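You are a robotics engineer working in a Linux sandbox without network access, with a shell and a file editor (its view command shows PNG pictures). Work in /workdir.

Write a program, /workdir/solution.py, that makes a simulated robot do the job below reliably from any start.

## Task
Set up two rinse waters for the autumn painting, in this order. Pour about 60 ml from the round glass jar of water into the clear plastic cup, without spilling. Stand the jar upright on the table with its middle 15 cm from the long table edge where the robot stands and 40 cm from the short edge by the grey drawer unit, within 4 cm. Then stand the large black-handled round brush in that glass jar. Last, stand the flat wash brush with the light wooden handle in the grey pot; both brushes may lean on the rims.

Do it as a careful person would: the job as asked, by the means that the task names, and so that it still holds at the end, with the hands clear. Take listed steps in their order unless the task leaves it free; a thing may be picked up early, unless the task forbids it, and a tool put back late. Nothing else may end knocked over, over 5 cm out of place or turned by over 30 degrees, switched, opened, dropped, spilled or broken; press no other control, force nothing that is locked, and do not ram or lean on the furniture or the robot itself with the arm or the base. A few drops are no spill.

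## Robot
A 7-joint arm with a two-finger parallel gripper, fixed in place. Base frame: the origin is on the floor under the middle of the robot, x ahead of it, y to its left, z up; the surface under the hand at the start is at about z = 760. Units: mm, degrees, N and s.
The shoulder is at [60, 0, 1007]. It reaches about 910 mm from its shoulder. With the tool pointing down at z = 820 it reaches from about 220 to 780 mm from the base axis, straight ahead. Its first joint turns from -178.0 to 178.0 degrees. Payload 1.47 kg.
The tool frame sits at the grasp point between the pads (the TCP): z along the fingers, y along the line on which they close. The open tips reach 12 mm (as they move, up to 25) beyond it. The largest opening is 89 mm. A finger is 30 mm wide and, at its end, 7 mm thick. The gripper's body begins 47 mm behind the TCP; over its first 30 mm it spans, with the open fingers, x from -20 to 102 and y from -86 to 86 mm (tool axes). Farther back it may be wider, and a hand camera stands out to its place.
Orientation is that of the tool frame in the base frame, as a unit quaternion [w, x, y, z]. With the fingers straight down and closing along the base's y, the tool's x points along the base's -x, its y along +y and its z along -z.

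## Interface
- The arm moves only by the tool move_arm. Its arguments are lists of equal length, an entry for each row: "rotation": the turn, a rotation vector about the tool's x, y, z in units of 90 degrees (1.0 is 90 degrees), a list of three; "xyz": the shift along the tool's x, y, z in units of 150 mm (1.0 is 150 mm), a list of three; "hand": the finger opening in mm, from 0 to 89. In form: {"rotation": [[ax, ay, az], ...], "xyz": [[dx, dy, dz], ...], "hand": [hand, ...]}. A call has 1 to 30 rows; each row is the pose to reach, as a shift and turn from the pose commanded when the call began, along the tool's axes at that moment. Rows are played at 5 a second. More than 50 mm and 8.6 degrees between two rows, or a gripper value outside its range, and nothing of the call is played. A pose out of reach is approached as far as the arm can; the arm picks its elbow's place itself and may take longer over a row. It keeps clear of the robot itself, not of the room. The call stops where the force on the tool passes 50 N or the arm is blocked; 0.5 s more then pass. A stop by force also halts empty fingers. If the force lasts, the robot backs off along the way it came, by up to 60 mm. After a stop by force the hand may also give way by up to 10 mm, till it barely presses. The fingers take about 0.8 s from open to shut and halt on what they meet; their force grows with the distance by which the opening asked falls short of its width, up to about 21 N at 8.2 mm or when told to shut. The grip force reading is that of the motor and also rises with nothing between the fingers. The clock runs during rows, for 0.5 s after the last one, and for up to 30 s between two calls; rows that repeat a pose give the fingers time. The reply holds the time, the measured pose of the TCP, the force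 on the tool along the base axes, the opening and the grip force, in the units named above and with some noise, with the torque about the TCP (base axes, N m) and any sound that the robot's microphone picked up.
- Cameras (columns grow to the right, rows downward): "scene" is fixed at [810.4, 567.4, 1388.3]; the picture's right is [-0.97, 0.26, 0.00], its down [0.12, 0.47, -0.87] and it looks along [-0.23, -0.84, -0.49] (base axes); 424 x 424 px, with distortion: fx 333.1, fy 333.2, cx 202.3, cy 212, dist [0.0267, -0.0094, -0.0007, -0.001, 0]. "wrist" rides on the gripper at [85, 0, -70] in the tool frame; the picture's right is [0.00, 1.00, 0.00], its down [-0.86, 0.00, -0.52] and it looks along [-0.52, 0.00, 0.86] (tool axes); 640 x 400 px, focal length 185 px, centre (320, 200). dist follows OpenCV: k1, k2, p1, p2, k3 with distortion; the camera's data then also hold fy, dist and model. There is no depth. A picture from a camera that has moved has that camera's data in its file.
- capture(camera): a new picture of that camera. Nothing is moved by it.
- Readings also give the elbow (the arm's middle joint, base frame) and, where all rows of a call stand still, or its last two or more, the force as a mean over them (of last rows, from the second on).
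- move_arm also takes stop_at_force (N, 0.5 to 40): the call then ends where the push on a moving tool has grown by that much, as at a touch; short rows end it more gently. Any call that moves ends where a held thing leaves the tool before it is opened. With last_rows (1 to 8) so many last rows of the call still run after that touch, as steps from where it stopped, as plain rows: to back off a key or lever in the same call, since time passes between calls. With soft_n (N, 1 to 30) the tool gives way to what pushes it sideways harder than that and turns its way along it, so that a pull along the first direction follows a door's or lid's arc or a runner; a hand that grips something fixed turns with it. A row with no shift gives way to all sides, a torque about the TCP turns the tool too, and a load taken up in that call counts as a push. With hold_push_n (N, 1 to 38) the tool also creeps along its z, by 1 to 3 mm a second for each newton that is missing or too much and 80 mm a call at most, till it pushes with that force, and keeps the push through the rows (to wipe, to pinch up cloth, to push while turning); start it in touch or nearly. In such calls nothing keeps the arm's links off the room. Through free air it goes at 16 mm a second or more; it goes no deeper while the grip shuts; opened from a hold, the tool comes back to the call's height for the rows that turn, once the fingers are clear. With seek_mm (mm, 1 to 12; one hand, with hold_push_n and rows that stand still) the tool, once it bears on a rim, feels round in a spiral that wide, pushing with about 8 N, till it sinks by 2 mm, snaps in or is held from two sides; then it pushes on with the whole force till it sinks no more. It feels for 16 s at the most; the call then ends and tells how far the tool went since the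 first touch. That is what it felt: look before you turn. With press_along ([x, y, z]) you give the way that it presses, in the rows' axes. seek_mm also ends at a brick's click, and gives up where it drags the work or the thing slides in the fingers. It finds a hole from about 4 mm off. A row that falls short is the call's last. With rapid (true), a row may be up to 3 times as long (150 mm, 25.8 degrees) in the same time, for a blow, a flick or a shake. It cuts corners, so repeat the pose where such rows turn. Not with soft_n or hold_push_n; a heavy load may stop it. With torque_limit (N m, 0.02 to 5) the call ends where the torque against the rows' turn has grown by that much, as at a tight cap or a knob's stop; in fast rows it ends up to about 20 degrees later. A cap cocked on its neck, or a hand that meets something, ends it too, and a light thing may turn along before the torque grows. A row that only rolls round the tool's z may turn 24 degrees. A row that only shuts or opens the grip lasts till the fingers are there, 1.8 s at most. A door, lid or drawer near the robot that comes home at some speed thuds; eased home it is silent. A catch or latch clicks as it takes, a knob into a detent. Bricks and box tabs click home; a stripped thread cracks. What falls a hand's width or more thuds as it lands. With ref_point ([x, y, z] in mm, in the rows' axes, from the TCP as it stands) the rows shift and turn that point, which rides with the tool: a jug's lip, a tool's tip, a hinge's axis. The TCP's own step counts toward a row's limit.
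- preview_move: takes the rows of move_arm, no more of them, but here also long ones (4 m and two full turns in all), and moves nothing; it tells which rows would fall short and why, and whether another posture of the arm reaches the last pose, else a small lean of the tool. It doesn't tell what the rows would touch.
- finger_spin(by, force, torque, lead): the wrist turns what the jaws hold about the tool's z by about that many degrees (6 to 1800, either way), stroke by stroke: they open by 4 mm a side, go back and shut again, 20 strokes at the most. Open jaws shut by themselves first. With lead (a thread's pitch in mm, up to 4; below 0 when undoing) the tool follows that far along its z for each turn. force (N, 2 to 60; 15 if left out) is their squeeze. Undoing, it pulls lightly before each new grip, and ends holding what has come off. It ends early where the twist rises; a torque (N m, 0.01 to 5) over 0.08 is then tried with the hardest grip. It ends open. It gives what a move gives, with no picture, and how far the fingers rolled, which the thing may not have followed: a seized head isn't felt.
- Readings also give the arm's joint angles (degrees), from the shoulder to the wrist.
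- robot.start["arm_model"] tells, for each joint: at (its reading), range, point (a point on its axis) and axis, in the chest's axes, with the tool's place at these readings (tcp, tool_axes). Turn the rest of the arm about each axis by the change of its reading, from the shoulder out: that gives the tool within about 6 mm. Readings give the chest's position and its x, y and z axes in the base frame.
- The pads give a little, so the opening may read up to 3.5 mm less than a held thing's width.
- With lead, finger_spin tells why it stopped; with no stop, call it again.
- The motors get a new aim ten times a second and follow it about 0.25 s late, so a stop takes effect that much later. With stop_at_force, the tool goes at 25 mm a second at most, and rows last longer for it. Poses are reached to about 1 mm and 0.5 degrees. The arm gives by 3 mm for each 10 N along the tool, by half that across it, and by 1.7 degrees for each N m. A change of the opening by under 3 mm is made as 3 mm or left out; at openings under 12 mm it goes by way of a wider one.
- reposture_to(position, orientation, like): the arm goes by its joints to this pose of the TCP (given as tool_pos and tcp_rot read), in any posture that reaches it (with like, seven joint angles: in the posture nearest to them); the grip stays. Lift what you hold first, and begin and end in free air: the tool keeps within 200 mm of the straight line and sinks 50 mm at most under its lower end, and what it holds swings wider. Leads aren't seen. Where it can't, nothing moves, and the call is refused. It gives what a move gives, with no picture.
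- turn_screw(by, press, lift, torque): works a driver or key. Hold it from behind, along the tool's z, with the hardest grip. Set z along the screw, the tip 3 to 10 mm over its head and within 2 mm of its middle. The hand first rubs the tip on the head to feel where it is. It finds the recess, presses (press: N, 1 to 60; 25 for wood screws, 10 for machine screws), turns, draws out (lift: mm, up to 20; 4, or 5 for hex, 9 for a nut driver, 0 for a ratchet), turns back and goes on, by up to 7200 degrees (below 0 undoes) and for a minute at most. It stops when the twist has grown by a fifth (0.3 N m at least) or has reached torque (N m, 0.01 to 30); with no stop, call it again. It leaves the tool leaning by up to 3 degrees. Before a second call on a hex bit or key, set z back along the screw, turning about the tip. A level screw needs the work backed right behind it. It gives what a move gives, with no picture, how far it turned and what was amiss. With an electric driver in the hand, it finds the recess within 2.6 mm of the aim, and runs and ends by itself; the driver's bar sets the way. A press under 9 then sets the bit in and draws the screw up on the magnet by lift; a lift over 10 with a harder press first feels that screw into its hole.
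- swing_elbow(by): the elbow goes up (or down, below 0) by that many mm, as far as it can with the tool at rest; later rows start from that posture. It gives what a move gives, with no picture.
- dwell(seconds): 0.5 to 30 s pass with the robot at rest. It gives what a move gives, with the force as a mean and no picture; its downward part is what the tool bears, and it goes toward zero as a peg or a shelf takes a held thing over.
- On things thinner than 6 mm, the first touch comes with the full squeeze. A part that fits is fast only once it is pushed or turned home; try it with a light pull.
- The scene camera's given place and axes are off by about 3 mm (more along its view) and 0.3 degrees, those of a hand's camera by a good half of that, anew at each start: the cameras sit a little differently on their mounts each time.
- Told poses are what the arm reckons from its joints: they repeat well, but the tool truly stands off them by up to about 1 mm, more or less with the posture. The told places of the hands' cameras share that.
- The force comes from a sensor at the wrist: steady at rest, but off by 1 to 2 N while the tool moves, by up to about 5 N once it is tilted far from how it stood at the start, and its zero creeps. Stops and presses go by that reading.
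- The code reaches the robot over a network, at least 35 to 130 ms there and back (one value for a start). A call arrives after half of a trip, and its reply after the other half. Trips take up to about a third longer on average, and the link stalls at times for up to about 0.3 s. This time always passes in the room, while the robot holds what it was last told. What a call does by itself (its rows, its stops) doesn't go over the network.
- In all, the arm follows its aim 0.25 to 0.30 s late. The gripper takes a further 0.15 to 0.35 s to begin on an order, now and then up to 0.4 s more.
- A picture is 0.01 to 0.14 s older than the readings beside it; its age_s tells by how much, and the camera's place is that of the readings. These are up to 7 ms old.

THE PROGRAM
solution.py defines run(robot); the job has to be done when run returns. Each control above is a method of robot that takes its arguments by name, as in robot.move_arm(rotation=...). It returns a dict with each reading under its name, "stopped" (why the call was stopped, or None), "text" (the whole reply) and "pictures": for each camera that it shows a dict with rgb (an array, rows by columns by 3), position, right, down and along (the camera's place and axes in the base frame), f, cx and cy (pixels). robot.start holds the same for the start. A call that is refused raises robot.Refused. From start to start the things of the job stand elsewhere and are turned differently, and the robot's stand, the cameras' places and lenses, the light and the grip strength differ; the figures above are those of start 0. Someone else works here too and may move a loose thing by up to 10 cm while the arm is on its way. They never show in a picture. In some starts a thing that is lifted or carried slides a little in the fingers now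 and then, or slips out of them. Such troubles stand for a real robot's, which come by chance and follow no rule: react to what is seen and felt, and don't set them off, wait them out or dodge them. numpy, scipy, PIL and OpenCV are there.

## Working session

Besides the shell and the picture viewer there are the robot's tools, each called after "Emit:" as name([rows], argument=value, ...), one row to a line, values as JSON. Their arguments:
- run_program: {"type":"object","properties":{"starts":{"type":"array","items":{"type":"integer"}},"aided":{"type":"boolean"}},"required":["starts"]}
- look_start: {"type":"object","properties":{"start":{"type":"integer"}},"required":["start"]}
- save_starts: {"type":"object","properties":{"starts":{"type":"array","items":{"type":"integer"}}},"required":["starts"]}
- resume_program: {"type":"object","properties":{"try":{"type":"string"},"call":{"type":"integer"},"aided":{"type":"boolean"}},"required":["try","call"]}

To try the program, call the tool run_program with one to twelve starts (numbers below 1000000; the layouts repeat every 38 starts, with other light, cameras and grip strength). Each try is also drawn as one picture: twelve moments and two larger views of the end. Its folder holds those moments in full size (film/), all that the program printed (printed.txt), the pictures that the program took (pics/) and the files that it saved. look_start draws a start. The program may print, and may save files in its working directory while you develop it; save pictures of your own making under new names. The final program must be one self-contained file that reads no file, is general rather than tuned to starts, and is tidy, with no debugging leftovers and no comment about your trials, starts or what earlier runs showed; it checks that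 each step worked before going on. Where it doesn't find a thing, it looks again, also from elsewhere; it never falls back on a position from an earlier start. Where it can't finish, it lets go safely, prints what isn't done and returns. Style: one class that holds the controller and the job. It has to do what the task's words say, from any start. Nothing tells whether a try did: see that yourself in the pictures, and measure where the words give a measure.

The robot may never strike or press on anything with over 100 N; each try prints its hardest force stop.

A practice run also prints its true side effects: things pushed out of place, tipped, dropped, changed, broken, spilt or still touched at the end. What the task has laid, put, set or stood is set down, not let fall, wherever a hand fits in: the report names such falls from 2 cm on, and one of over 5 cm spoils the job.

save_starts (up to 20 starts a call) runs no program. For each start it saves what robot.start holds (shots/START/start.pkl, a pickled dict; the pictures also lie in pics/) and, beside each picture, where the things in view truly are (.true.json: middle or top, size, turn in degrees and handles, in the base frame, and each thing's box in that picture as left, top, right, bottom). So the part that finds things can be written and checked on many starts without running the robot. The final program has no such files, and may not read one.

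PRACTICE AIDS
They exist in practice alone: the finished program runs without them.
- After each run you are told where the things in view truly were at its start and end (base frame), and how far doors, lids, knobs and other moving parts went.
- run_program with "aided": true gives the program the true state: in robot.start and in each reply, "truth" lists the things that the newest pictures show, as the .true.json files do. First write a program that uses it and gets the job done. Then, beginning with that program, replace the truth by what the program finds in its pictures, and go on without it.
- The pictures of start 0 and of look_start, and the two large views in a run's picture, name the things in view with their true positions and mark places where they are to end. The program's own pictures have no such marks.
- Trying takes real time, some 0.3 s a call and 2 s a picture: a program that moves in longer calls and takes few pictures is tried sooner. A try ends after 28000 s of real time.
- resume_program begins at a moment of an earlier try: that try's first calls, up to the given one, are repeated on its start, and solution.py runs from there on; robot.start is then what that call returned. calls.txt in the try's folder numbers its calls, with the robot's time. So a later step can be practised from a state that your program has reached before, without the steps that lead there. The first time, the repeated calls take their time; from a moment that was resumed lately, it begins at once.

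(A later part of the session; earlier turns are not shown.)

```bash
cd /workdir; sed -n 1,460p dev/main.py
```

```text
"""Sets up two rinse waters: pours from the jar into the cup, parks the jar, stands two brushes.

Everything is found with the hand camera, by fitting known outlines to its pictures. Moves are
tried on a model of the arm and the room before they are made. A step that does not work out
raises a RuntimeError and is then tried anew. Units: mm, degrees, ml.
"""
import cv2
import numpy as np
from scipy import optimize
from scipy.spatial.transform import Rotation

TABLE = 760.0                 # height of the table top
PARK = (150.0, 400.0)         # the jar's place, from the long and the short table edge
DOSE = 60.0                   # to be poured
FIRST_DOSE = 35.0             # the first pour aims low; the rest is topped up by sight
LEAST_POUR = 10.0             # a smaller top-up is no more than a trickle
OPEN, NARROW, SHUT = 89.0, 20.0, 0.0
UP = np.array([0.0, 0.0, 1.0])
AIR = TABLE + 300.0           # from this height on the hand is clear of what stands on the table
CARRY = TABLE + 235.0         # the height of the jar's rim on its way
SIDES = range(-150, 151, 15)  # headings from which the jar may be brought
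UNFIT = 1000.0                # the cost of a route that can't be taken

# Vessels: height, outer radius at the rim, and the jar's outer radius over its height.
JAR_H, JAR_R = 96.0, 35.0
CUP_H, CUP_R = 96.0, 40.0
POT_H, POT_R = 120.0, 50.0
JAR_WALL = ([0, 4, 10, 20, 33, 55, 70, 83, 96], [29, 34, 38.5, 42, 43.5, 42.2, 40.3, 38, 35])
BULK = {"jar": (41, TABLE + JAR_H), "cup": (CUP_R, TABLE + CUP_H), "pot": (POT_R, TABLE + POT_H)}
LIP_AHEAD = -6.0              # the lip's place past the cup's middle: the stream carries forward
POUR_LAG = 3.7                # a brief pour needs this much more tilt than a standing one
RUN_ON = 0.22                 # repeated at the same tilt, a brief pour gives this share again
TOP_UP_RATE = 4.4             # and this much more for each further degree

# Brushes: where handle, ferrule and bristles end (from the butt), the grip's distance from the end
# that goes into the vessel, the fingers' opening, and the hand's least lean that clears the vessel.
BRUSHES = {"round brush": {"vessel": "jar", "bristles down": True, "parts": (158, 202, 235),
                           "grip": 172, "opening": 17, "lean": 0},
           "flat brush": {"vessel": "pot", "bristles down": False, "parts": (142, 184, 210),
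                          "grip": 160, "opening": 21, "lean": 5}}
HANDLE = ([0, 0.79, 1], [2.4, 5.95, 4.7])     # a handle's half width along its length
# How a brush leans in a vessel: the floor's height, the foot's distance from the middle, the lean.
SEATS = {"jar": (9.0, 22.0, 27.5), "pot": (13.0, 34.0, 33.0)}

# Table places are given from the corner by the drawer unit: across the table, along it.
SEARCH = {"jar": [(660, 560), (680, 740), (640, 380), (330, 560), (170, 400)],
          "cup": [(150, 650), (200, 800), (200, 480), (450, 560)],
          "pot": [(170, 200), (220, 350), (400, 200)],
          "round brush": [(300, 700), (220, 520), (480, 660), (220, 850), (220, 250)],
          "flat brush": [(330, 170), (200, 300), (460, 260), (200, 100), (220, 560)]}
# Keep-out boxes of the room: (from, to) across the table, along it and in height.
ROOM = np.array([
    (0, 950, 0, 1900, 0, 760), (345, 660, 595, 805, 0, 780),              # table, palette
    (465, 720, 165, 290, 0, 803), (620, 700, 40, 125, 0, 825),            # sponge and tape, timer
    (485, 575, 15, 135, 0, 985), (780, 950, 20, 300, 0, 1045),            # spray bottle, paper roll
    (335, 950, -900, -33, 0, 906), (935, 1100, -900, 1900, 0, 2500),      # drawer unit, wall
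    (315, 665, 850, 1110, 0, 808), (690, 950, 1100, 1900, 0, 900),        # easel foot, things behind it
    (325, 390, 838, 1265, 0, 850), (390, 450, 846, 1265, 0, 892),         # ledge, sloping drawing board
    (450, 510, 846, 1265, 0, 931), (510, 570, 846, 1265, 865, 968),
    (570, 622, 846, 1265, 915, 996), (500, 740, 925, 1050, 0, 1060)], float)
DISHES = ((500, 355, 45, 803), (620, 355, 45, 803))              # table place, radius, top
COLUMNS = ((60, 0, 68, 1070), (-121, 159, 35, 2000))             # the robot's foot and pole, base frame
# Balls round the upper arm: the part of the way to the elbow, the offset along the shoulder's axis, the radius.
UPPER_ARM = ((0, 0, 90), (0.35, 0, 90), (0, 55, 72), (0.25, 55, 72))

# The hand in the tool frame: balls that cover it (x, y, z, radius), its camera, and the
# outline of a fully open finger as that camera sees it.
HAND = np.array([
    (0, 0, -250, 46), (0, 0, -205, 42), (0, 0, -165, 42), (0, -42, -168, 14),
    (0, 20, -125, 38), (0, -20, -125, 38), (0, 24, -92, 33), (0, -24, -92, 33),
    (0, 30, -62, 25), (0, -30, -62, 25), (-42, 0, -110, 22), (-42, 0, -90, 22),
    (90, 0, -80, 20), (58, 0, -105, 10)], float)
CAMERA = np.array([85.0, 0.0, -70.0])
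FINGER = np.array([(14.2, 53.5, -23.7), (14.2, 52, 11.8), (14.2, 45, 11.5), (-14, 44.4, 11.2), (-15.7, 45, -24.5)])


# -------------------------------------------------------------------- poses

def pose(place=(0, 0, 0), yaw=0.0, tilt=0.0, roll=0.0):
    """A 4 x 4 pose whose z axis is tilted from the vertical toward the heading yaw."""
    out = np.eye(4)
    out[:3, :3] = Rotation.from_euler("ZYZ", [yaw, tilt, roll], degrees=True).as_matrix()
    out[:3, 3] = place
    return out


def pointing(place, yaw, pitch):
    """The tool pointing pitch degrees below the heading yaw, with its camera on top."""
    return pose(place, yaw, 90 + pitch, 180)


def shifted(start, by):
    out = np.array(start)
    out[..., :3, 3] += by
    return out


def backed(tool, by):
    return shifted(tool, -by * tool[:3, 2])


def placed(frame, points):
    return np.asarray(points) @ frame[:3, :3].T + frame[:3, 3]


def between(a, b, parts):
    """Poses on the straight way from a to b (single or stacked), at the given fractions."""
    parts = np.asarray(parts, float)
    turn = Rotation.from_matrix((np.swapaxes(a[..., :3, :3], -1, -2) @ b[..., :3, :3]).reshape(-1, 3, 3))
    steps = turn.as_rotvec().reshape(a.shape[:-2] + (1, 3)) * parts[:, None]
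    out = np.repeat(a[..., None, :, :], len(parts), -3)
    out[..., :3, :3] = out[..., :3, :3] @ Rotation.from_rotvec(steps.reshape(-1, 3)).as_matrix().reshape(
        steps.shape + (3,))
    out[..., :3, 3] += (b - a)[..., None, :3, 3] * parts[:, None]
    return out


def apart(a, b):
    """Distance and angle between two poses."""
    angle = Rotation.from_matrix(a[:3, :3].T @ b[:3, :3]).magnitude()
    return np.linalg.norm(a[:3, 3] - b[:3, 3]), np.degrees(angle)


def heading(vector):
    return np.degrees(np.arctan2(vector[1], vector[0]))


def level(yaw):
    yaw = np.radians(yaw)
    return np.stack([np.cos(yaw), np.sin(yaw), 0 * yaw], -1)


def at(xy, z):
    xy = np.asarray(xy, float)
    return np.stack(np.broadcast_arrays(xy[..., 0], xy[..., 1], z), -1)


def wrapped(angle):
    return (angle + 180.0) % 360.0 - 180.0


# -------------------------------------------------------------------- vessels and water

def jar_bore(height):
    return np.interp(height, *JAR_WALL) - np.interp(height, (30, JAR_H), (2.2, 3.3))


def cup_bore(height):
    return 26.0 + 0.11 * height


def volume(bore, floor, height):
    return np.pi * np.mean(bore(np.linspace(floor, height, 60)) ** 2) * (height - floor) / 1000


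def height_in_jar(amount):
    heights = np.arange(4.0, JAR_H, 2)
    return np.interp(amount, [volume(jar_bore, 4, height) for height in heights], heights)


def tilt_that_keeps(amount):
    """The jar's tilt at which that much water stays in it."""
    h, tilts = np.arange(4.5, JAR_H), np.arange(89.0, 10, -1)
    edge = jar_bore(JAR_H) - (JAR_H - h) / np.tan(np.radians(tilts))[:, None]
    x = np.clip(edge / jar_bore(h), -1, 1)
    kept = np.sum(jar_bore(h) ** 2 * (np.arccos(x) - x * np.sqrt(1 - x * x)), 1) / 1000
    return np.interp(amount, kept, tilts)


def lip_height(tilt, ahead, clear=13.0):
    """How far over the cup's rim the jar's lip must be for the jar's wall to clear that rim."""
    h = np.linspace(0, JAR_H, 49)
    out, down = np.interp(h, *JAR_WALL) - JAR_R, JAR_H - h
    sin, cos = np.sin(np.radians(tilt)), np.cos(np.radians(tilt))
    inside = out * cos - down * sin + ahead + CUP_R + 2
    room = np.sqrt(np.maximum(clear ** 2 - np.minimum(inside, 0) ** 2, 0))
    return np.max((out * sin + down * cos + room)[inside > -clear])


# -------------------------------------------------------------------- pictures
# A curve is an array (..., 2, points, 3): its points, and points a little further along it.

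def ring(radius, height, count=40):
    angle = np.linspace(0, 360, count, endpoint=False) + [[0], [0.5]]
    return np.asarray(radius)[..., None, None, None] * level(angle) + np.asarray(height)[..., None, None, None] * UP


def polyline(corners, count=10):
    corners = np.asarray(corners, float)
    parts = (np.arange(count) + 1.0) / (count + 1) + [[0], [0.001]]
    return (corners[:-1, None] + parts[:, None, :, None] * np.diff(corners, axis=0)[:, None]).reshape(2, -1, 3)


def project(picture, points):
    rays = (points - picture["position"]) @ np.transpose([picture["right"], picture["down"], picture["along"]])
    centre = picture["cx"] - 0.5, picture["cy"] - 0.5
    return rays[..., :2] / np.maximum(rays[..., 2:], 0.01) * picture["f"] + centre


def sample(image, pixels):
    """The image's values at the pixel places; zero outside it."""
    flat = np.clip(pixels.reshape(-1, 2), -10, 5000).astype(np.float32)
    rows = np.resize(flat, (len(flat) // 1024 + 1, 1024, 2))
    values = cv2.remap(image, rows, None, cv2.INTER_LINEAR).reshape(-1, *image.shape[2:])
    return values[:len(flat)].reshape(pixels.shape[:-1] + image.shape[2:])


def beside(picture, curve, aside=0.0):
    """Pixel places that many mm to the right of a curve, and its normals there."""
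    pixels = project(picture, curve)
    normal = (pixels[..., 1, :, ::-1] - pixels[..., 0, :, ::-1]) * (-1, 1)
    normal /= np.linalg.norm(normal, axis=-1, keepdims=True) + 1e-9
    depth = np.maximum((curve[..., 0, :, :] - picture["position"]) @ picture["along"], 1.0)
    return pixels[..., 0, :, :] + normal * (aside * picture["f"] / depth)[..., None], normal


def outline(picture, curve, aside=0.0):
    """How well the picture's edges follow a curve, 1 at best."""
    pixels, normal = beside(picture, curve, aside)
    seen, (x, y) = sample(picture["edges"], pixels), np.moveaxis(normal, -1, 0)
    return np.mean(seen[..., 0] * (x * x - y * y) + 2 * seen[..., 1] * x * y, -1)


def contrast(picture, curve, channel, reach=0.8, aside=0.0):
    """How much brighter it is right of a curve than left of it, reach pixels away; 1 at best."""
    pixels, normal = beside(picture, curve, aside)
    sides = np.array([pixels + reach * normal, pixels - reach * normal])
    right, left = sample(picture["colour"], sides)[..., channel]
    return np.mean(np.tanh((right - left) / 0.35) * (sample(picture["clear"], sides).min(0) > 0.99), -1)


def develop(picture, covers):
    """Adds log colours, edge directions and the part that the covers (convex bodies) leave clear."""
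    clear = np.ones(picture["rgb"].shape[:2], np.float32)
    for cover in covers:
        cv2.fillConvexPoly(clear, cv2.convexHull(project(picture, cover).round().astype(np.int32)), 0)
    colour = cv2.GaussianBlur(np.log(picture["rgb"].astype(np.float32) + 15), (0, 0), 0.7)
    dy, dx = np.gradient(colour, axis=(0, 1))
    power = np.sum(dx * dx + dy * dy, 2)
    scale = 0.6 * power + 1.2 * cv2.GaussianBlur(power, (0, 0), 2.0) + 12 * np.percentile(power, 30) + 1e-5
    edges = np.dstack([np.sum(dx * dx - dy * dy, 2), np.sum(2 * dx * dy, 2)]) / scale[..., None]
    edges = cv2.GaussianBlur(edges.astype(np.float32), (0, 0), 0.6)
    return {**picture, "clear": clear, "colour": colour, "all edges": edges, "edges": edges * clear[..., None]}


def unmasked(picture):
    return {**picture, "clear": np.ones_like(picture["clear"]), "edges": picture["all edges"]}


def grid(*axes):
    return np.stack(np.meshgrid(*axes, indexing="ij"), -1).reshape(-1, len(axes))


def best_fit(score, candidates, step):
    """The best fit near the most promising candidates, searched in steps of that size; also its score."""
    offsets = grid(*[(-1, 0, 1)] * len(step)) * step
    for _ in range(3):
        values = np.concatenate([score(candidates[k:k + 2000]) for k in range(0, len(candidates), 2000)])
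        leaders = candidates[np.argsort(-values)[:16]]
        candidates = np.unique(np.round(leaders[:, None] + offsets, 3).reshape(-1, len(step)), axis=0)
    found = optimize.minimize(lambda x: -score(x[None])[0], leaders[0], method="Nelder-Mead", options={
        "initial_simplex": leaders[0] + np.vstack([np.zeros(len(step)), np.diag(step) / 2]),
        "xatol": 0.03, "fatol": 1.0})
    return found.x, -found.fun


def vessel_tint(picture, name, spots):
    """How far the colours at the spots are from those of that vessel; 0 where they agree."""
    radius, height, (darkest, lightest), blue = {"jar": (24, 22, (-0.55, -0.05), 0.045),
                                                 "cup": (20, 8, (-0.75, 0.0), 0.015),
                                                 "pot": (34, POT_H, (-3.0, -0.8), 0.02)}[name]
    pixels = project(picture, at(spots, TABLE)[:, None] + ring(radius, height, 11)[0])
    tones = sample(picture["colour"], pixels) - picture["white"]
    light = tones.mean(-1)
    hue = np.hypot(tones[..., 2] - tones[..., 0] - blue, 2 * (tones[..., 1] - light))
    glare = (light > 0.1) & (name != "pot")
    wrong = 2 * np.maximum(hue - 0.06, 0) + np.abs(light - np.clip(light, darkest, lightest)) * ~glare
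    return np.median(wrong * (sample(picture["clear"], pixels) > 0.99), 1)


def vessel_score(picture, name, spots):
    """How much the picture looks like that vessel standing at each of the spots."""
    feet = at(spots, TABLE)[:, None, None]
    if name == "jar":
        rim, levels = feet + ring(33.7, JAR_H - 1.4), np.arange(16.0, 62, 4)
        water = outline(picture, feet[:, None] + ring(jar_bore(levels), levels, 20)).max(1)
        dark_rim = 0.4 * contrast(picture, rim, 1, 1, 1.95) - 0.6 * contrast(picture, rim, 1, 1, -1.95)
        fit = 0.25 * outline(picture, rim, 1.95) + 0.5 * dark_rim + 0.25 * water
    elif name == "cup":
        rim = feet + ring(CUP_R, CUP_H - 1)
        fit = 0.7 * outline(picture, rim) + 0.3 * outline(picture, feet + ring(28.5, 1))
    else:
        rim = feet + ring(POT_R - 1, POT_H - 1)
        fit = outline(picture, rim)
    shown = sample(picture["clear"], project(picture, rim[:, 0])).mean(1)
    return fit / np.maximum(shown, 0.7) - vessel_tint(picture, name, spots)


def brush_colour(picture, name):
    """An image that is 1 where the colour is that brush's, -1 where it is not, 0 where hidden."""
    red, green, blue = np.moveaxis(picture["colour"] - picture["white"], -1, 0)
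    if name == "round brush":
        like = np.minimum((-green - 0.7) / 0.2, (0.3 - np.abs(red - blue)) / 0.08)
    else:
        like = np.minimum((green - blue - 0.14) / 0.06, (red - green - 0.08) / 0.06)
    return (np.tanh(like) * picture["clear"]).astype(np.float32)


def brush_score(picture, like, name, butts, ways):
    """How much the picture looks like that brush running from each butt along each way."""
    handle, ferrule, _ = BRUSHES[name]["parts"]
    shaft = np.linspace(4, handle - 3, 13)
    total = weight = 0.0
    for along, aside, share in ((shaft, 0, 0.42), (shaft[::2], 10, -0.14), (shaft[::2], -10, -0.14),
                                (np.linspace(handle + 3, ferrule - 3, 5), 0, -0.15),
                                (np.array([-3, -7, -12]), 0, -0.07), (ferrule + np.array([4, 10, 16]), 0, 0.08)):
        curve = butts[:, None, None] + (along + [[0], [1]])[..., None] * ways[:, None, None]
        pixels = beside(picture, curve, aside)[0]
        total += share * sample(like, pixels).mean(-1)
        weight += abs(share) * sample(picture["clear"], pixels).mean(-1)
    return total / (0.55 * weight + 0.45)


class RinseWaters:
    """The arm's controller and the job."""

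    def __init__(self, robot):
        self.robot = robot
        self.hand = OPEN
        self.note(robot.start)
        model = robot.start["arm_model"]
        chest = np.array(robot.start["chest position"])
        self.joint_zero = np.array(model["at"])
        self.joint_axis = np.array(model["axis"]) / np.linalg.norm(model["axis"], axis=1)[:, None]
        self.joint_point = np.array(model["point"]) + chest
        self.joint_range = np.array(model["range"])
        self.joint_range[3], self.joint_range[5] = (-15, 165), (-92, 140)    # short of folding onto itself
        self.tool_zero = pose(np.array(model["tcp"]) + chest)
        self.tool_zero[:3, :3] = Rotation.from_matrix(np.transpose(model["tool_axes"])).as_matrix()
        self.random = np.random.default_rng(0)
        self.camera = CAMERA          # the hand camera's place in the tool frame
        self.corner = None            # pose of the table corner: x across the table, y along it
        self.place = {}               # where the vessels were last seen to stand
        self.lying = {}               # where the brushes were last seen, or a thing was lost
        self.stems = {}               # for a vessel, points along the brush that stands in it, from its middle
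        self.load = None              # the name of what is in the hand
        self.held = None              # its pose in the tool frame
        self.gripped = None           # that pose when the jar was gripped
        self.first_gap = OPEN         # the fingers' opening at that moment
        self.butt_down = False        # which end of the held brush is to go down
        self.way_back = None          # the route on which the held brush was picked up
        self.in_jar = self.in_cup = 0.0
        self.last_pour = None         # the last pour's tilt, the cup's content before it, and the hold
        self.tries = 0                # failed tries at the present step

    # ---------------------------------------------------------------- motion

    def note(self, reply):
        w, x, y, z = reply["tcp_rot"]
        self.tool = pose(reply["tool_pos"])
        self.tool[:3, :3] = Rotation.from_quat([x, y, z, w]).as_matrix()
        self.joints = np.array(reply["joint angles"])
        self.gap = reply["finger_gap"]
        self.stopped = reply.get("stopped")

    def play(self, rows, **options):
        """Plays tool poses as rows; returns why the arm stopped, or None."""
        for first in range(0, len(rows), 30):
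            local = np.linalg.inv(self.tool) @ np.array(rows[first:first + 30])
            self.note(self.robot.move_arm(
                rotation=(Rotation.from_matrix(local[:, :3, :3]).as_rotvec() / (np.pi / 2)).tolist(),
                xyz=(local[:, :3, 3] / 150).tolist(), hand=[float(self.hand)] * len(local), **options))
            self.check_load()
            if self.stopped:
                break
        return self.stopped

    def check_load(self):
        if self.load and (self.gap < (60 if self.load == "jar" else 2.5) or "left the tool" in str(self.stopped)):
            name, self.load = self.load, None
            self.lying[name] = self.tool[:2, 3]
            raise RuntimeError(f"the {name} left the fingers")

    def move(self, *stations, step=42.0, turn=7.5, smooth=False):
        """Goes through the stations in straight lines; smooth legs start and end gently."""
        rows, last = [], self.tool
        for number, station in enumerate(stations, 1):
            length, angle = apart(last, station)
            if length < 0.01 and angle < 0.01 and number < len(stations):
                continue
            count = int(np.ceil(max(length / step, angle / turn, 0.5) * (1.6 if smooth else 1)))
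            parts = np.arange(1, count + 1) / count
            rows += list(between(last, station, (1 - np.cos(np.pi * parts)) / 2 if smooth else parts))
            last = station
            if smooth or number == len(stations):
                self.follow(rows)
                rows = []

    def follow(self, rows):
        if self.play(rows):
            raise RuntimeError(f"the arm stopped: {self.stopped}")
        length, angle = apart(self.tool, rows[-1])
        if length > 12 or angle > 4:
            raise RuntimeError("the arm fell short of its aim")

    def feel(self, target, force):
        """Creeps toward the target; tells whether something was touched on the way."""
        count = int(apart(self.tool, target)[0] / 3) + 1
        return bool(self.play(between(self.tool, target, np.arange(1, count + 1) / count), stop_at_force=force))

    def grip(self, opening):
        self.hand = opening
        self.play([self.tool])

    def release(self, opening):
        self.load = None
        self.grip(opening)

    def take_posture(self, target, joints):
        x, y, z, w = Rotation.from_matrix(target[:3, :3]).as_quat()
        self.note(self.robot.reposture_to(position=target[:3, 3].tolist(), orientation=[w, x, y, z],
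                                          like=joints.tolist()))
        self.check_load()
        if self.stopped:
            raise RuntimeError(f"the arm stopped: {self.stopped}")

    def rise(self, back=0.0):
        """Takes the hand up into free air, first drawing it back by that much, or a load straight up."""
        if self.tool[2, 3] < AIR - 10:
            inward = -level(heading(self.tool[:3, 3] - self.joint_point[1]))
            firsts = [shifted(backed(self.tool, by), (125 if self.load else 20) * UP) for by in (back, back / 2)]
            routes = [[first, shifted(first, max(AIR - first[2, 3], 0) * UP + by * inward)]
                      for first in firsts for by in (0, 60, 150, -80)]
            cost = self.judge(routes, self.joints, self.gap, skip=["jar"] if back else [])[0]
            route = routes[np.argmin(cost + 50 * (np.arange(8) > 3))]
            if back:
                self.move(route[0], step=20)
            self.move(*route)

    # ---------------------------------------------------------------- planning

    def links(self, joints):
        """Tool poses, joint axes and joint points for a stack of joint angles."""
        angle = np.radians(joints - self.joint_zero)
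        turn, shift = np.tile(np.eye(3), (len(joints), 1, 1)), np.zeros((len(joints), 3))
        axes, points = [], []
        for i, (axis, point) in enumerate(zip(self.joint_axis, self.joint_point)):
            axes.append(turn @ axis)
            points.append(turn @ point + shift)
            cross = np.cross(np.eye(3), axis)
            turn = turn @ (np.eye(3) + np.sin(angle[:, i, None, None]) * cross
                           + (1 - np.cos(angle[:, i, None, None])) * (cross @ cross))
            shift = points[-1] - turn @ point
        tool = np.tile(np.eye(4), (len(joints), 1, 1))
        tool[:, :3, :3], tool[:, :3, 3] = turn, shift
        return tool @ self.tool_zero, np.stack(axes, 1), np.stack(points, 1)

    def solve(self, joints, targets, rounds, damping=4.0):
        """Least joint motion toward the targets, as the arm does it; also gives what is missing."""
        for left in range(rounds, -1, -1):
```

```bash
cd /workdir; sed -n 460,900p dev/main.py
```

```text
        for left in range(rounds, -1, -1):
            tool, axes, points = self.links(joints)
            twist = Rotation.from_matrix(targets[:, :3, :3] @ tool[:, :3, :3].transpose(0, 2, 1)).as_rotvec()
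            error = np.hstack([(targets - tool)[:, :3, 3], 200 * twist])
            if not left:
                return joints, np.linalg.norm(error, axis=1)
            effect = np.concatenate([np.cross(axes, tool[:, None, :3, 3] - points), 200 * axes], 2)
            normal = effect.transpose(0, 2, 1) @ effect + damping ** 2 * np.eye(6)
            step = np.degrees(effect @ np.linalg.solve(normal, error[..., None]))[..., 0]
            joints = joints + step * (25 / np.maximum(np.abs(step).max(1, keepdims=True), 25))

    def slack(self, joints):
        """Least distance of a joint from the ends of its range."""
        return np.minimum(joints - self.joint_range[:, 0], self.joint_range[:, 1] - joints).min(1)

    def clearance(self, joints, opening, load=(), skip=()):
        """Least distance of the arm, the hand and its load from the room and the robot's foot."""
        tool, axes, points = self.links(joints)
        shoulder, elbow, wrist = points[:, 1], points[:, 3], points[:, 4]
        fingers = [ball for side in (-1, 1) for ball in (
            (0, side * (0.34 * opening + 42), -38 - 0.33 * opening, 15),
            (0, side * (opening / 2 + 7), -20 - opening / 8, 11),
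            (8, side * (opening / 2 + 6), 1 - opening / 8, 7), (-8, side * (opening / 2 + 6), 1 - opening / 8, 7))]
        balls = np.array([*HAND, *fingers, *load])
        arm = [(0.35 * shoulder + 0.65 * elbow, 72), (elbow + 35 * axes[:, 3], 60), (elbow - 25 * axes[:, 3], 60),
               (wrist - 290 * axes[:, 4] + 15 * axes[:, 3], 58), (wrist - 235 * axes[:, 4], 48),
               (wrist - 190 * axes[:, 4], 46), (wrist - 150 * axes[:, 4], 44),
               (wrist - 100 * axes[:, 4] - 40 * axes[:, 5], 38), (wrist - 50 * axes[:, 4] - 58 * axes[:, 5], 36),
               (wrist - 52 * axes[:, 5], 42), (wrist + 5 * axes[:, 5], 44),
               ((wrist + tool[:, :3, 3] - 205 * tool[:, :3, 2]) / 2, 42)]
        centres = np.concatenate([np.stack([centre for centre, _ in arm], 1),
                                  balls[:, :3] @ tool[:, :3, :3].transpose(0, 2, 1) + tool[:, None, :3, 3]], 1)
        radii = np.r_[[radius for _, radius in arm], balls[:, 3]]
        x, y, z = np.moveaxis(centres, -1, 0)
        free = np.full(x.shape, 1e3)
        posts = [(*xy, *BULK[name]) for name, xy in self.place.items() if name not in skip]
        posts += [(*(xy + point[:2]), 14, point[2] + 10) for name, xy in self.place.items()
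                  for point in self.stems.get(name, ())]
        if self.corner is not None:
            posts += [(*self.on_table(u, v), radius, top) for u, v, radius, top in DISHES]
            u, v, _ = np.moveaxis((centres - self.corner[:3, 3]) @ self.corner[:3, :3], -1, 0)
            for u0, u1, v0, v1, z0, z1 in ROOM:
                free = np.minimum(free, np.sqrt((u - np.clip(u, u0, u1)) ** 2 + (v - np.clip(v, v0, v1)) ** 2
                                                + (z - np.clip(z, z0, z1)) ** 2))
        for i, (px, py, radius, top) in enumerate([*COLUMNS, *posts]):
            away = np.hypot(np.maximum(np.hypot(x - px, y - py) - radius, 0), np.maximum(z - top, 0))
            first = 3 if i == 0 else 0
            free[:, first:] = np.minimum(free, away)[:, first:]
        for part, aside, radius in UPPER_ARM:
            ball = shoulder + part * (elbow - shoulder) + aside * axes[:, 1]
            free[:, 8:] = np.minimum(free[:, 8:], np.linalg.norm(centres[:, 8:] - ball[:, None], axis=2) - radius)
        return (free - radii).min(1)

    def judge(self, routes, joints, opening, load=(), skip=()):
        """Follows each route from its joint angles: the costs (over UNFIT: unfit) and the last angles."""
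        routes = np.array(routes)
        joints = np.broadcast_to(joints, (len(routes), 7))
        routes = np.concatenate([self.links(joints)[0][:, None], routes], 1)
        room, slack = np.full((2, len(routes)), 1e3)
        least_room = np.minimum(self.clearance(joints, opening, load, skip) - 2, 0)
        least_slack = np.minimum(self.slack(joints) - 2, 3)
        fault, travel, swerve = np.zeros((3, len(routes)))
        for leg in range(routes.shape[1] - 1):
            a, b = routes[:, leg], routes[:, leg + 1]
            size = np.linalg.norm((b - a)[:, :3] * [250, 250, 250, 1], axis=(1, 2)).max()
            count = int(np.clip(size / 55, 2, 14))
            for targets in np.moveaxis(between(a, b, np.arange(1, count + 1) / count), 1, 0):
                before = joints
                joints, missing = self.solve(joints, targets, 4)
                jump = np.abs(joints - before).max(1)
                travel += jump
                swerve += np.maximum(np.abs(joints - before)[:, ::2].max(1) - 14, 0)
                fault = np.maximum(fault, np.maximum(missing - 1.0, (jump - 40) / 5))
                slack = np.minimum(slack, self.slack(joints))
                room = np.minimum(room, self.clearance(joints, opening, load, skip))
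        elbow = self.links(joints)[2][:, 3, 2] - self.joint_point[1, 2]
        cost = (300 / (np.maximum(room, 0) + 4) + 30 * np.exp(-np.maximum(slack, 0) / 10) + travel / 60 + swerve
                + (300 - elbow) / 80 + np.sum((joints[:, ::2] / 110) ** 2, 1) + fault - np.minimum(room, 0)
                + UNFIT * ((fault > 0) | (room < least_room) | (slack < least_slack)))
        return cost, joints

    def postures(self, targets, count):
        """Various postures that reach the targets: the targets' indices and the joint angles."""
        index = np.repeat(np.arange(len(targets)), count)
        wrist = targets[index, :3, 3] - 250 * targets[index, :3, 2] - self.joint_point[1]
        joints = self.random.uniform([-45, -10, -60, 60, -160, -50, -150], [45, 50, 60, 120, 160, 100, 150],
                                     (len(index), 7))
        joints[:, 0] += heading(wrist.T)
        joints, _ = self.solve(joints, targets[index], 25, 40.0)
        joints, missing = self.solve(joints, targets[index], 10)
        joints = wrapped(joints)
        good = (missing < 1) & (self.slack(joints) > 4)
        return index[good], joints[good]

    def prepare(self, routes, extra, opening, sequel=lambda *_: 0.0, skip=(), load=()):
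        """Picks a route and a posture that also suit the sequel, and goes to the route's first pose.

        The load has to stay clear up to the route's second pose; from there on it is being put down."""
        routes, count = np.array(routes), len(routes)
        entry, first = self.judge(routes[:, :1], self.joints, self.gap, load)
        index, others = self.postures(routes[:, 0], 8)
        if len(index):
            swing = [self.clearance(self.joints + part * (others - self.joints), self.gap, load)
                     for part in np.linspace(0, 1, 13)]
            entry = np.r_[entry, 6 + np.abs(others - self.joints).max(1) / 40
                          + 40 * np.exp(-np.maximum(np.min(swing, 0) - 20, -90) / 25)]
        index, first = np.r_[np.arange(count), index], np.r_[first, others]
        cost, last = self.judge(routes[index], first, opening, skip=skip)
        cost += (extra + self.random.uniform(0, 8 * self.tries, count))[index] + entry
        if load:
            cost += self.judge(routes[index, :2], first, opening, load)[0]
        found = []
        for k in np.argsort(cost)[:12]:
            if cost[k] > UNFIT or (len(found) >= 3 and min(found)[0] < cost[k] + 30):
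                break
            found.append((cost[k] + sequel(index[k], last[k]), k))
        for total, k in sorted(found):
            if total < UNFIT:
                try:
                    if k < count:
                        self.move(routes[k, 0])
                    else:
                        self.take_posture(routes[index[k], 0], first[k])
                    return index[k]
                except self.robot.Refused:
                    continue
        raise RuntimeError("no clear way was found")

    # ---------------------------------------------------------------- looking

    def on_table(self, u, v):
        return placed(self.corner, at(np.stack([u, v], -1), 0))[..., :2]

    def covers(self):
        """Convex bodies round the palm, the fingers and what they hold, in the base frame."""
        half, tip = self.gap / 2, 25 - 11 * (self.gap / OPEN) ** 2
        bodies = [grid((-30, 26), (-45, 45), (-47, -75))]
        for side in (-1, 1):
            bodies.append([(x, side * (half + y), tip - z) for x in (-16, 16)
                           for y, z in ((-1, -1), (8, -1), (16, 20), (-1, 50), (16, 50))])
            bodies.append([(x, side * y, z) for x in (-12, 12) for y, z in (
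                (half, tip - 40), (half + 22, tip - 42), (half / 1.5 + 58, -55), (40, -75))])
        if self.load == "jar":
            bodies.append(placed(self.held, ring([37, 43], [0, -55])[:, 0].reshape(-1, 3)))
        elif self.load:
            bodies.append(placed(self.held, ring([8, 8], [0, 235])[:, 0].reshape(-1, 3)))
        return [placed(self.tool, body) for body in bodies]

    def look(self):
        """A picture of the hand camera, with the colour of the bare table as its white."""
        picture = self.robot.capture(camera="wrist")["pictures"]["wrist"]
        picture = develop({**picture, "tool": self.tool, "position": placed(self.tool, self.camera)}, self.covers())
        if self.corner is not None:
            spots = self.on_table(*grid(np.arange(10, 930, 12), np.arange(10, 1200, 12)).T)
            pixels = project(picture, at(spots, TABLE))
            tones = sample(picture["colour"], pixels)[sample(picture["clear"], pixels) > 0.99]
            tones = tones if len(tones) > 50 else picture["colour"].reshape(-1, 3)
            rank = np.argsort(tones.min(1))
            picture["white"] = np.median(tones[rank[len(rank) * 6 // 10:len(rank) * 9 // 10]], 0)
        return picture

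    def view(self, xy, distance, steep=80.0, yaw=0.0):
        """Brings the hand camera to look at a spot on the table, from near the given direction."""
        options = [(yaw + turn, steep - flatter, distance + farther, abs(turn) / 6 + flatter / 2 + farther / 6)
                   for turn in (0, -25, 25, -60, 60, -100, 100) for flatter in (0, 15) for farther in (0, 70)]
        routes = []
        for turn, slope, away, _ in options:
            target = pointing((0, 0, 0), turn, slope - 13)
            eye = at(xy, TABLE + 40) - away * pointing((0, 0, 0), turn, slope)[:3, 2]
            routes.append([shifted(target, eye - target[:3, :3] @ CAMERA)])
        self.rise()
        if self.hand != OPEN:
            self.grip(OPEN)
        self.prepare(routes, np.array(options)[:, 3], OPEN)
        return self.look()

    def fit_camera(self, pictures):
        """Measures where the camera truly sits on the hand, from the open fingers in its pictures."""
        curve = np.concatenate([polyline(FINGER), polyline(FINGER * (1, -1, 1))], 1)

        def score(errors):
            return np.mean([outline(unmasked(picture), placed(picture["tool"], curve - errors[:, None, None]))
                            for picture in pictures], 0)

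        error, fit = best_fit(score, grid(*[np.arange(-8, 8.1, 1)] * 3), (0.7, 0.7, 0.7))
        if fit > 0.3:
            self.camera = self.camera + error
            for picture in pictures:
                picture["position"] = placed(picture["tool"], self.camera)

    def fit_corner(self, pictures):
        """Finds the long table edge and the short one that meets it; tells whether both were seen."""
        def edge(lines, start, way, side):
            ways = level(lines[:, 2] + way)[:, None, None]
            curve = at(lines[:, :2], TABLE)[:, None, None] + (start + [[0], [1]])[..., None] * ways
            total = shown = 0.0
            for picture in pictures:
                steps = [side * contrast(picture, curve, 2, reach) for reach in (1.2, 4, 12)]
                total += (steps[0] + np.minimum(steps[1], steps[2])) / 2
                shown += sample(picture["clear"], project(picture, curve[:, 0])).mean(1)
            return total / np.maximum(shown, 0.4)

        (x, _, yaw), long_fit = best_fit(lambda lines: edge(lines * (1, 0, 1), np.arange(-700, 600, 20), 90, 1),
                                         grid(np.arange(60.0, 450, 4), [0], np.arange(-15, 15.1, 0.5)), (2, 1, 0.3))

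        def corners(along):
            return np.c_[(x, 0) + along * level(yaw + 90)[:2], np.full(len(along), yaw)]

        along, short_fit = best_fit(lambda along: edge(corners(along), np.arange(15, 760, 12), 0, -1),
                                    grid(np.arange(-1100, 0, 2)), (1,))
        found = long_fit > 0.4 and short_fit > 0.27
        if found:
            self.corner = pose(at(corners(along[None])[0, :2], 0), yaw)
        return found

    def spots(self, picture, around, reach, least):
        """Bare table places round a spot, under two pixels apart in the picture, and their spacing."""
        step = max(1.7 * np.linalg.norm(at(around, TABLE + 60) - picture["position"]) / picture["f"], least)
        spots = around + grid(*[np.arange(-reach, reach + step, step)] * 2)
        u, v = ((spots - self.corner[:2, 3]) @ self.corner[:2, :2]).T
        bare = (u > 0) & (u < 900) & (v > 0)
        for u0, u1, v0, v1, _, _ in ROOM[1:]:
            bare &= np.minimum(np.minimum(u - u0, u1 - u), np.minimum(v - v0, v1 - v)) < 15
        return spots[bare], step

    def find_vessel(self, picture, name, around, reach):
        """Where the vessel stands within reach of a spot, or None."""
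        spots, step = self.spots(picture, around, reach, 1.0)
        if len(spots):
            spots = spots[np.argsort(vessel_tint(picture, name, spots), kind="stable")[:9000]]
            spot, fit = best_fit(lambda spots: vessel_score(picture, name, spots), spots, (step / 2, step / 2))
            if fit > 0.3:
                return spot
        return None

    def find_brush(self, picture, name, around, reach, yaws=range(0, 360, 4), least=0.62):
        """Tip and butt of the brush lying within reach of a spot, or None."""
        handle, _, length = BRUSHES[name]["parts"]
        like = brush_colour(picture, name)
        spots, step = self.spots(picture, around, reach, 2.8)
        if not len(spots):
            return None
        thick = sample(like, project(picture, at(spots, TABLE + 5)))
        rim = sample(like, project(picture, at(spots, TABLE + 5)[:, None] + ring(13, 0, 12)[0])).mean(1)
        spots = spots[np.argsort(rim - 2 * thick)[:500]]
        shaft = np.linspace(4, handle - 3, 25)

        def lying(places):
            ways = level(places[:, 2])
            return at(places[:, :2], TABLE + 5) - 0.7 * handle * ways, ways

        def rough(places):
            return brush_score(picture, like, name, *lying(places))

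        def fine(places):
            butts, ways = lying(places)
            curve = butts[:, None, None] + (shaft + [[0], [1]])[..., None] * ways[:, None, None]
            width = np.interp(shaft / handle, *HANDLE)
            return rough(places) + contrast(picture, curve, 2, 1, width) - contrast(picture, curve, 2, 1, -width)

        index, yaw = grid(np.arange(len(spots)), np.arange(len(yaws))).T
        place, _ = best_fit(rough, np.c_[spots[index], np.array(yaws)[yaw]], (step, step, 1.3))
        along, across, turn = grid(np.arange(-8, 9, 2), np.arange(-3, 3.1, 1), np.arange(-2, 2.1, 0.5)).T
        nearby = along[:, None] * level(place[2]) + across[:, None] * level(place[2] + 90) + turn[:, None] * UP
        place, _ = best_fit(fine, place + nearby, (1, 1, 0.4))
        if rough(place[None])[0] < least:
            return None
        (butt,), (way,) = lying(place[None])
        self.lying[name] = (butt + length / 2 * way)[:2]
        return np.array([butt + length * way, butt])[:, :2]

    def search(self, name):
        """Looks where the thing was last seen, then at other parts of the table, till it is found."""
        known = self.place.get(name, self.lying.get(name))
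        spots = ([] if known is None else [known] * 2) + [self.on_table(*spot) for spot in SEARCH[name]]
        for number, spot in enumerate(spots):
            far = np.linalg.norm(spot) > 680
            picture = self.view(spot, 420 if far else 330 if name in BRUSHES else 380, 62 if far or number % 2 else 80,
                                (0, 50, -50)[(number // 2 + self.tries // 2) % 3])
            found = (self.find_brush if name in BRUSHES else self.find_vessel)(picture, name, spot, 330)
            if found is not None:
                if name not in BRUSHES:
                    self.place[name] = found
                return found
        raise RuntimeError(f"the {name} was not found")

    def confirm(self, picture, name):
        """Refits a vessel's place from close by; gives its shift, which may only be slight."""
        before = self.place[name]
        for reach in (14, 130):
            seen = self.find_vessel(picture, name, before, reach)
            if seen is not None:
                self.place[name] = seen
                if np.linalg.norm(seen - before) < 15:
                    return at(seen - before, 0)
                break
        raise RuntimeError(f"the {name} is not where it was")

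    def survey(self):
        """Finds the table corner, the pot and the cup."""
        pictures = [self.look()]
        for place, yaw in (((400, -150), -15), ((420, -380), 0), ((430, 60), -30), ((330, -300), -60)):
            self.prepare([[pointing(at(place, 1150), yaw + turn, 65)] for turn in (0, -10, 10)], 0, OPEN)
            pictures.append(self.look())
            if self.fit_corner(pictures):
                break
        else:
            raise RuntimeError("the table corner was not found")
        areas = {name: self.on_table(*SEARCH[name][0]) for name in ("pot", "cup")}
        views = {name: self.view(xy, 380) for name, xy in areas.items()}
        pictures += views.values()
        self.fit_camera(pictures)
        self.fit_corner(pictures)
        for name, xy in areas.items():
            seen = self.find_vessel(views[name], name, xy, 260)
            self.place[name] = self.search(name) if seen is None else seen

    # ---------------------------------------------------------------- the jar

    def jar_grasps(self, xy):
        """Ways to take the jar from the side: their costs, their routes, and how far to draw it in.

        A route ends with two grips. The first, high on the taper, centres the jar and draws it in
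        if it stands far off. The second, by the belly, holds it near its centre of mass."""
        offset = at(xy, 0) - self.joint_point[1]
        turns = (0, -9, 9, -18, 18, 26, 34, 42) if np.linalg.norm(offset[:2]) > 600 else range(-120, 121, 20)
        costs, routes, pulls = [], [], []
        for pitch, height, nearest in ((28, 58, 4.5), (20, 58, 1.0), (12, 58, -1.0), (20, 64, 0.0), (12, 64, -2.0)):
            for turn in turns:
                yaw = heading(offset) + turn
                for short in np.arange(nearest, 17, 2.0):
                    grasp = pointing(at(xy, TABLE + height) - short * level(yaw), yaw, pitch)
                    wrist = grasp[:3, 3] - 247 * grasp[:3, 2] - self.joint_point[1]
                    along = wrist @ grasp[:3, 2]
                    if np.hypot(along, np.sqrt(wrist @ wrist - along ** 2) - 76) < 647:
                        break
                else:
                    continue
                high = shifted(grasp, (80 - height) * UP)
                hover = shifted(backed(high, 120), 15 * UP)
                for aside in (0, 60):
                    side = -aside * self.corner[:3, 1]
                    costs.append((short - nearest) + abs(pitch - 20) / 4 + 2 * (height - 58)
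                                 + min(abs(turn), 45) / 8 + aside / 30)
                    routes.append([shifted(backed(hover, 80), 110 * UP + 2 * side), shifted(hover, side),
                                   shifted(backed(high, 58), 4 * UP), high, grasp])
                    pulls.append((nearest - short) * level(yaw))
        if not routes:
            raise RuntimeError("the jar is out of reach")
        return np.array(costs), routes, pulls

    @staticmethod
    def upright(tool, xy):
        """The pose in the tool frame of the rim of a jar that stands there."""
        return np.linalg.inv(tool) @ pose(at(xy, TABLE + JAR_H), heading(tool[:3, 2]))

    def see_rim(self, picture, held):
        """The jar's pose in the tool frame, shifted to where the picture shows its rim; or None.

        The near half of the rim shows as a black band."""
        jar, picture = self.tool @ held, unmasked(picture)
        rim = placed(jar, ring(33.7, -1.4, 72))
        curve, aside = np.concatenate([rim, rim[:, 24:49]], 1), np.repeat([1.95, -2.4], [72, 25])
        pale = 1 + np.tanh((picture["colour"][..., 1] - picture["white"][1] + 0.9) / 0.2)
        ray = picture["position"] - jar[:3, 3]
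        ray /= np.linalg.norm(ray)
        axes = np.array([ray, np.cross(ray, jar[:3, 1]), jar[:3, 1]])

        def score(shifts):
            curves = curve + (shifts @ axes)[:, None, None]
            band = project(picture, curves[:, 0, np.r_[19:30, 43:54]])
            return outline(picture, curves, aside) - 0.15 * sample(pale, band).mean(1)

        shifts = grid(np.arange(-16, 11, 1.0), np.arange(-18, 18.1, 0.5), (-1.5, 0, 1.5))
        shift, fit = best_fit(score, shifts, (0.5, 0.3, 0.4))
        return np.linalg.inv(self.tool) @ shifted(jar, shift @ axes) if fit > 0.33 else None

    def see_water(self, picture, held, tilts, heights):
        """The tilt of the near-upright jar and the height of its water that suit the water line, or None."""
        jar, picture = self.tool @ held, unmasked(picture)
        frame = pose(jar[:3, 3], heading(jar[:3, 1]) - 90)
        options = grid(tilts, heights)
        tilt, height = np.radians(options[:, 0]), options[:, 1]
        middles = (height - JAR_H)[:, None] * np.c_[np.sin(tilt), 0 * tilt, np.cos(tilt)]
        far_sides = ring(jar_bore(height), 0, 72)[:, :, np.r_[0:18, 55:72]] + middles[:, None, None]
        fits = contrast(picture, placed(frame, far_sides), 0)
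        return options[np.argmax(fits)] if fits.max() > 0.2 else None

    def take_jar(self):
        """Finds the jar, grips it and lifts it a little."""
        xy = self.search("jar")
        costs, routes, pulls = self.jar_grasps(xy)

        def lifted(k, joints):
            held = self.upright(routes[k][-1], xy + pulls[k][:2])
            last = self.judge([[shifted(routes[k][-1], 35 * UP)]], joints, 80, skip=["jar"])[1][0]
            if self.dosed():
                return self.plan_carry(last, held, self.park_tails(held, [self.on_table(*PARK)]))[0]
            return self.plan_pour(last, held)[0]

        best = self.prepare(routes, costs, OPEN, lifted, ["jar"])
        route, pull = np.array(routes[best]), pulls[best]
        for k, step in enumerate((42, 25, 16), 1):
            self.move(route[k], step=step)
            route = shifted(route, self.confirm(self.look(), "jar"))
        self.move(route[3], step=10)
        self.grip(SHUT)
        centred = 70 < self.gap < 86
        if centred and np.linalg.norm(pull) > 1:
            self.move(shifted(self.tool, pull), step=5)
            self.place["jar"] = self.place["jar"] + pull[:2]
        self.grip(OPEN)
        if not centred:
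            raise RuntimeError("the jar is not between the fingers")
        self.move(route[4], step=10)
        self.grip(SHUT)
        picture, expected = self.look(), self.upright(self.tool, self.place["jar"])
        held = self.see_rim(picture, expected)
        sound = held is not None and apart(held, expected)[0] < 8 and 77 < self.gap < 87.5
        water = self.see_water(picture, held, [0], np.arange(12, 75, 0.2)) if sound else None
        if water is None:
            self.grip(OPEN)
            raise RuntimeError("no water is seen in the jar" if sound else "the jar is not held well")
        self.load, self.held, self.gripped, self.first_gap = "jar", held, held, self.gap
        self.in_jar = volume(jar_bore, 4, water[1])
        del self.place["jar"]
        self.move(shifted(self.tool, 35 * UP), step=16, smooth=True)

    def jar_slid(self, picture, slack):
        """Whether the rim has moved in the fingers; along the line of sight it is seen less sharply."""
        seen = self.see_rim(picture, self.held)
        if seen is None:
            return True
        shift, ray = (seen - self.held)[:3, 3], self.camera - self.held[:3, 3]
        return np.linalg.norm(shift - 0.75 * ray * (shift @ ray) / (ray @ ray)) > slack

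    def sunk(self):
        """How far the jar has sunk in the fingers, which close on its tapered wall as it does."""
        return 3.1 * max(self.first_gap - self.gap, 0)

    def see_jar(self):
```

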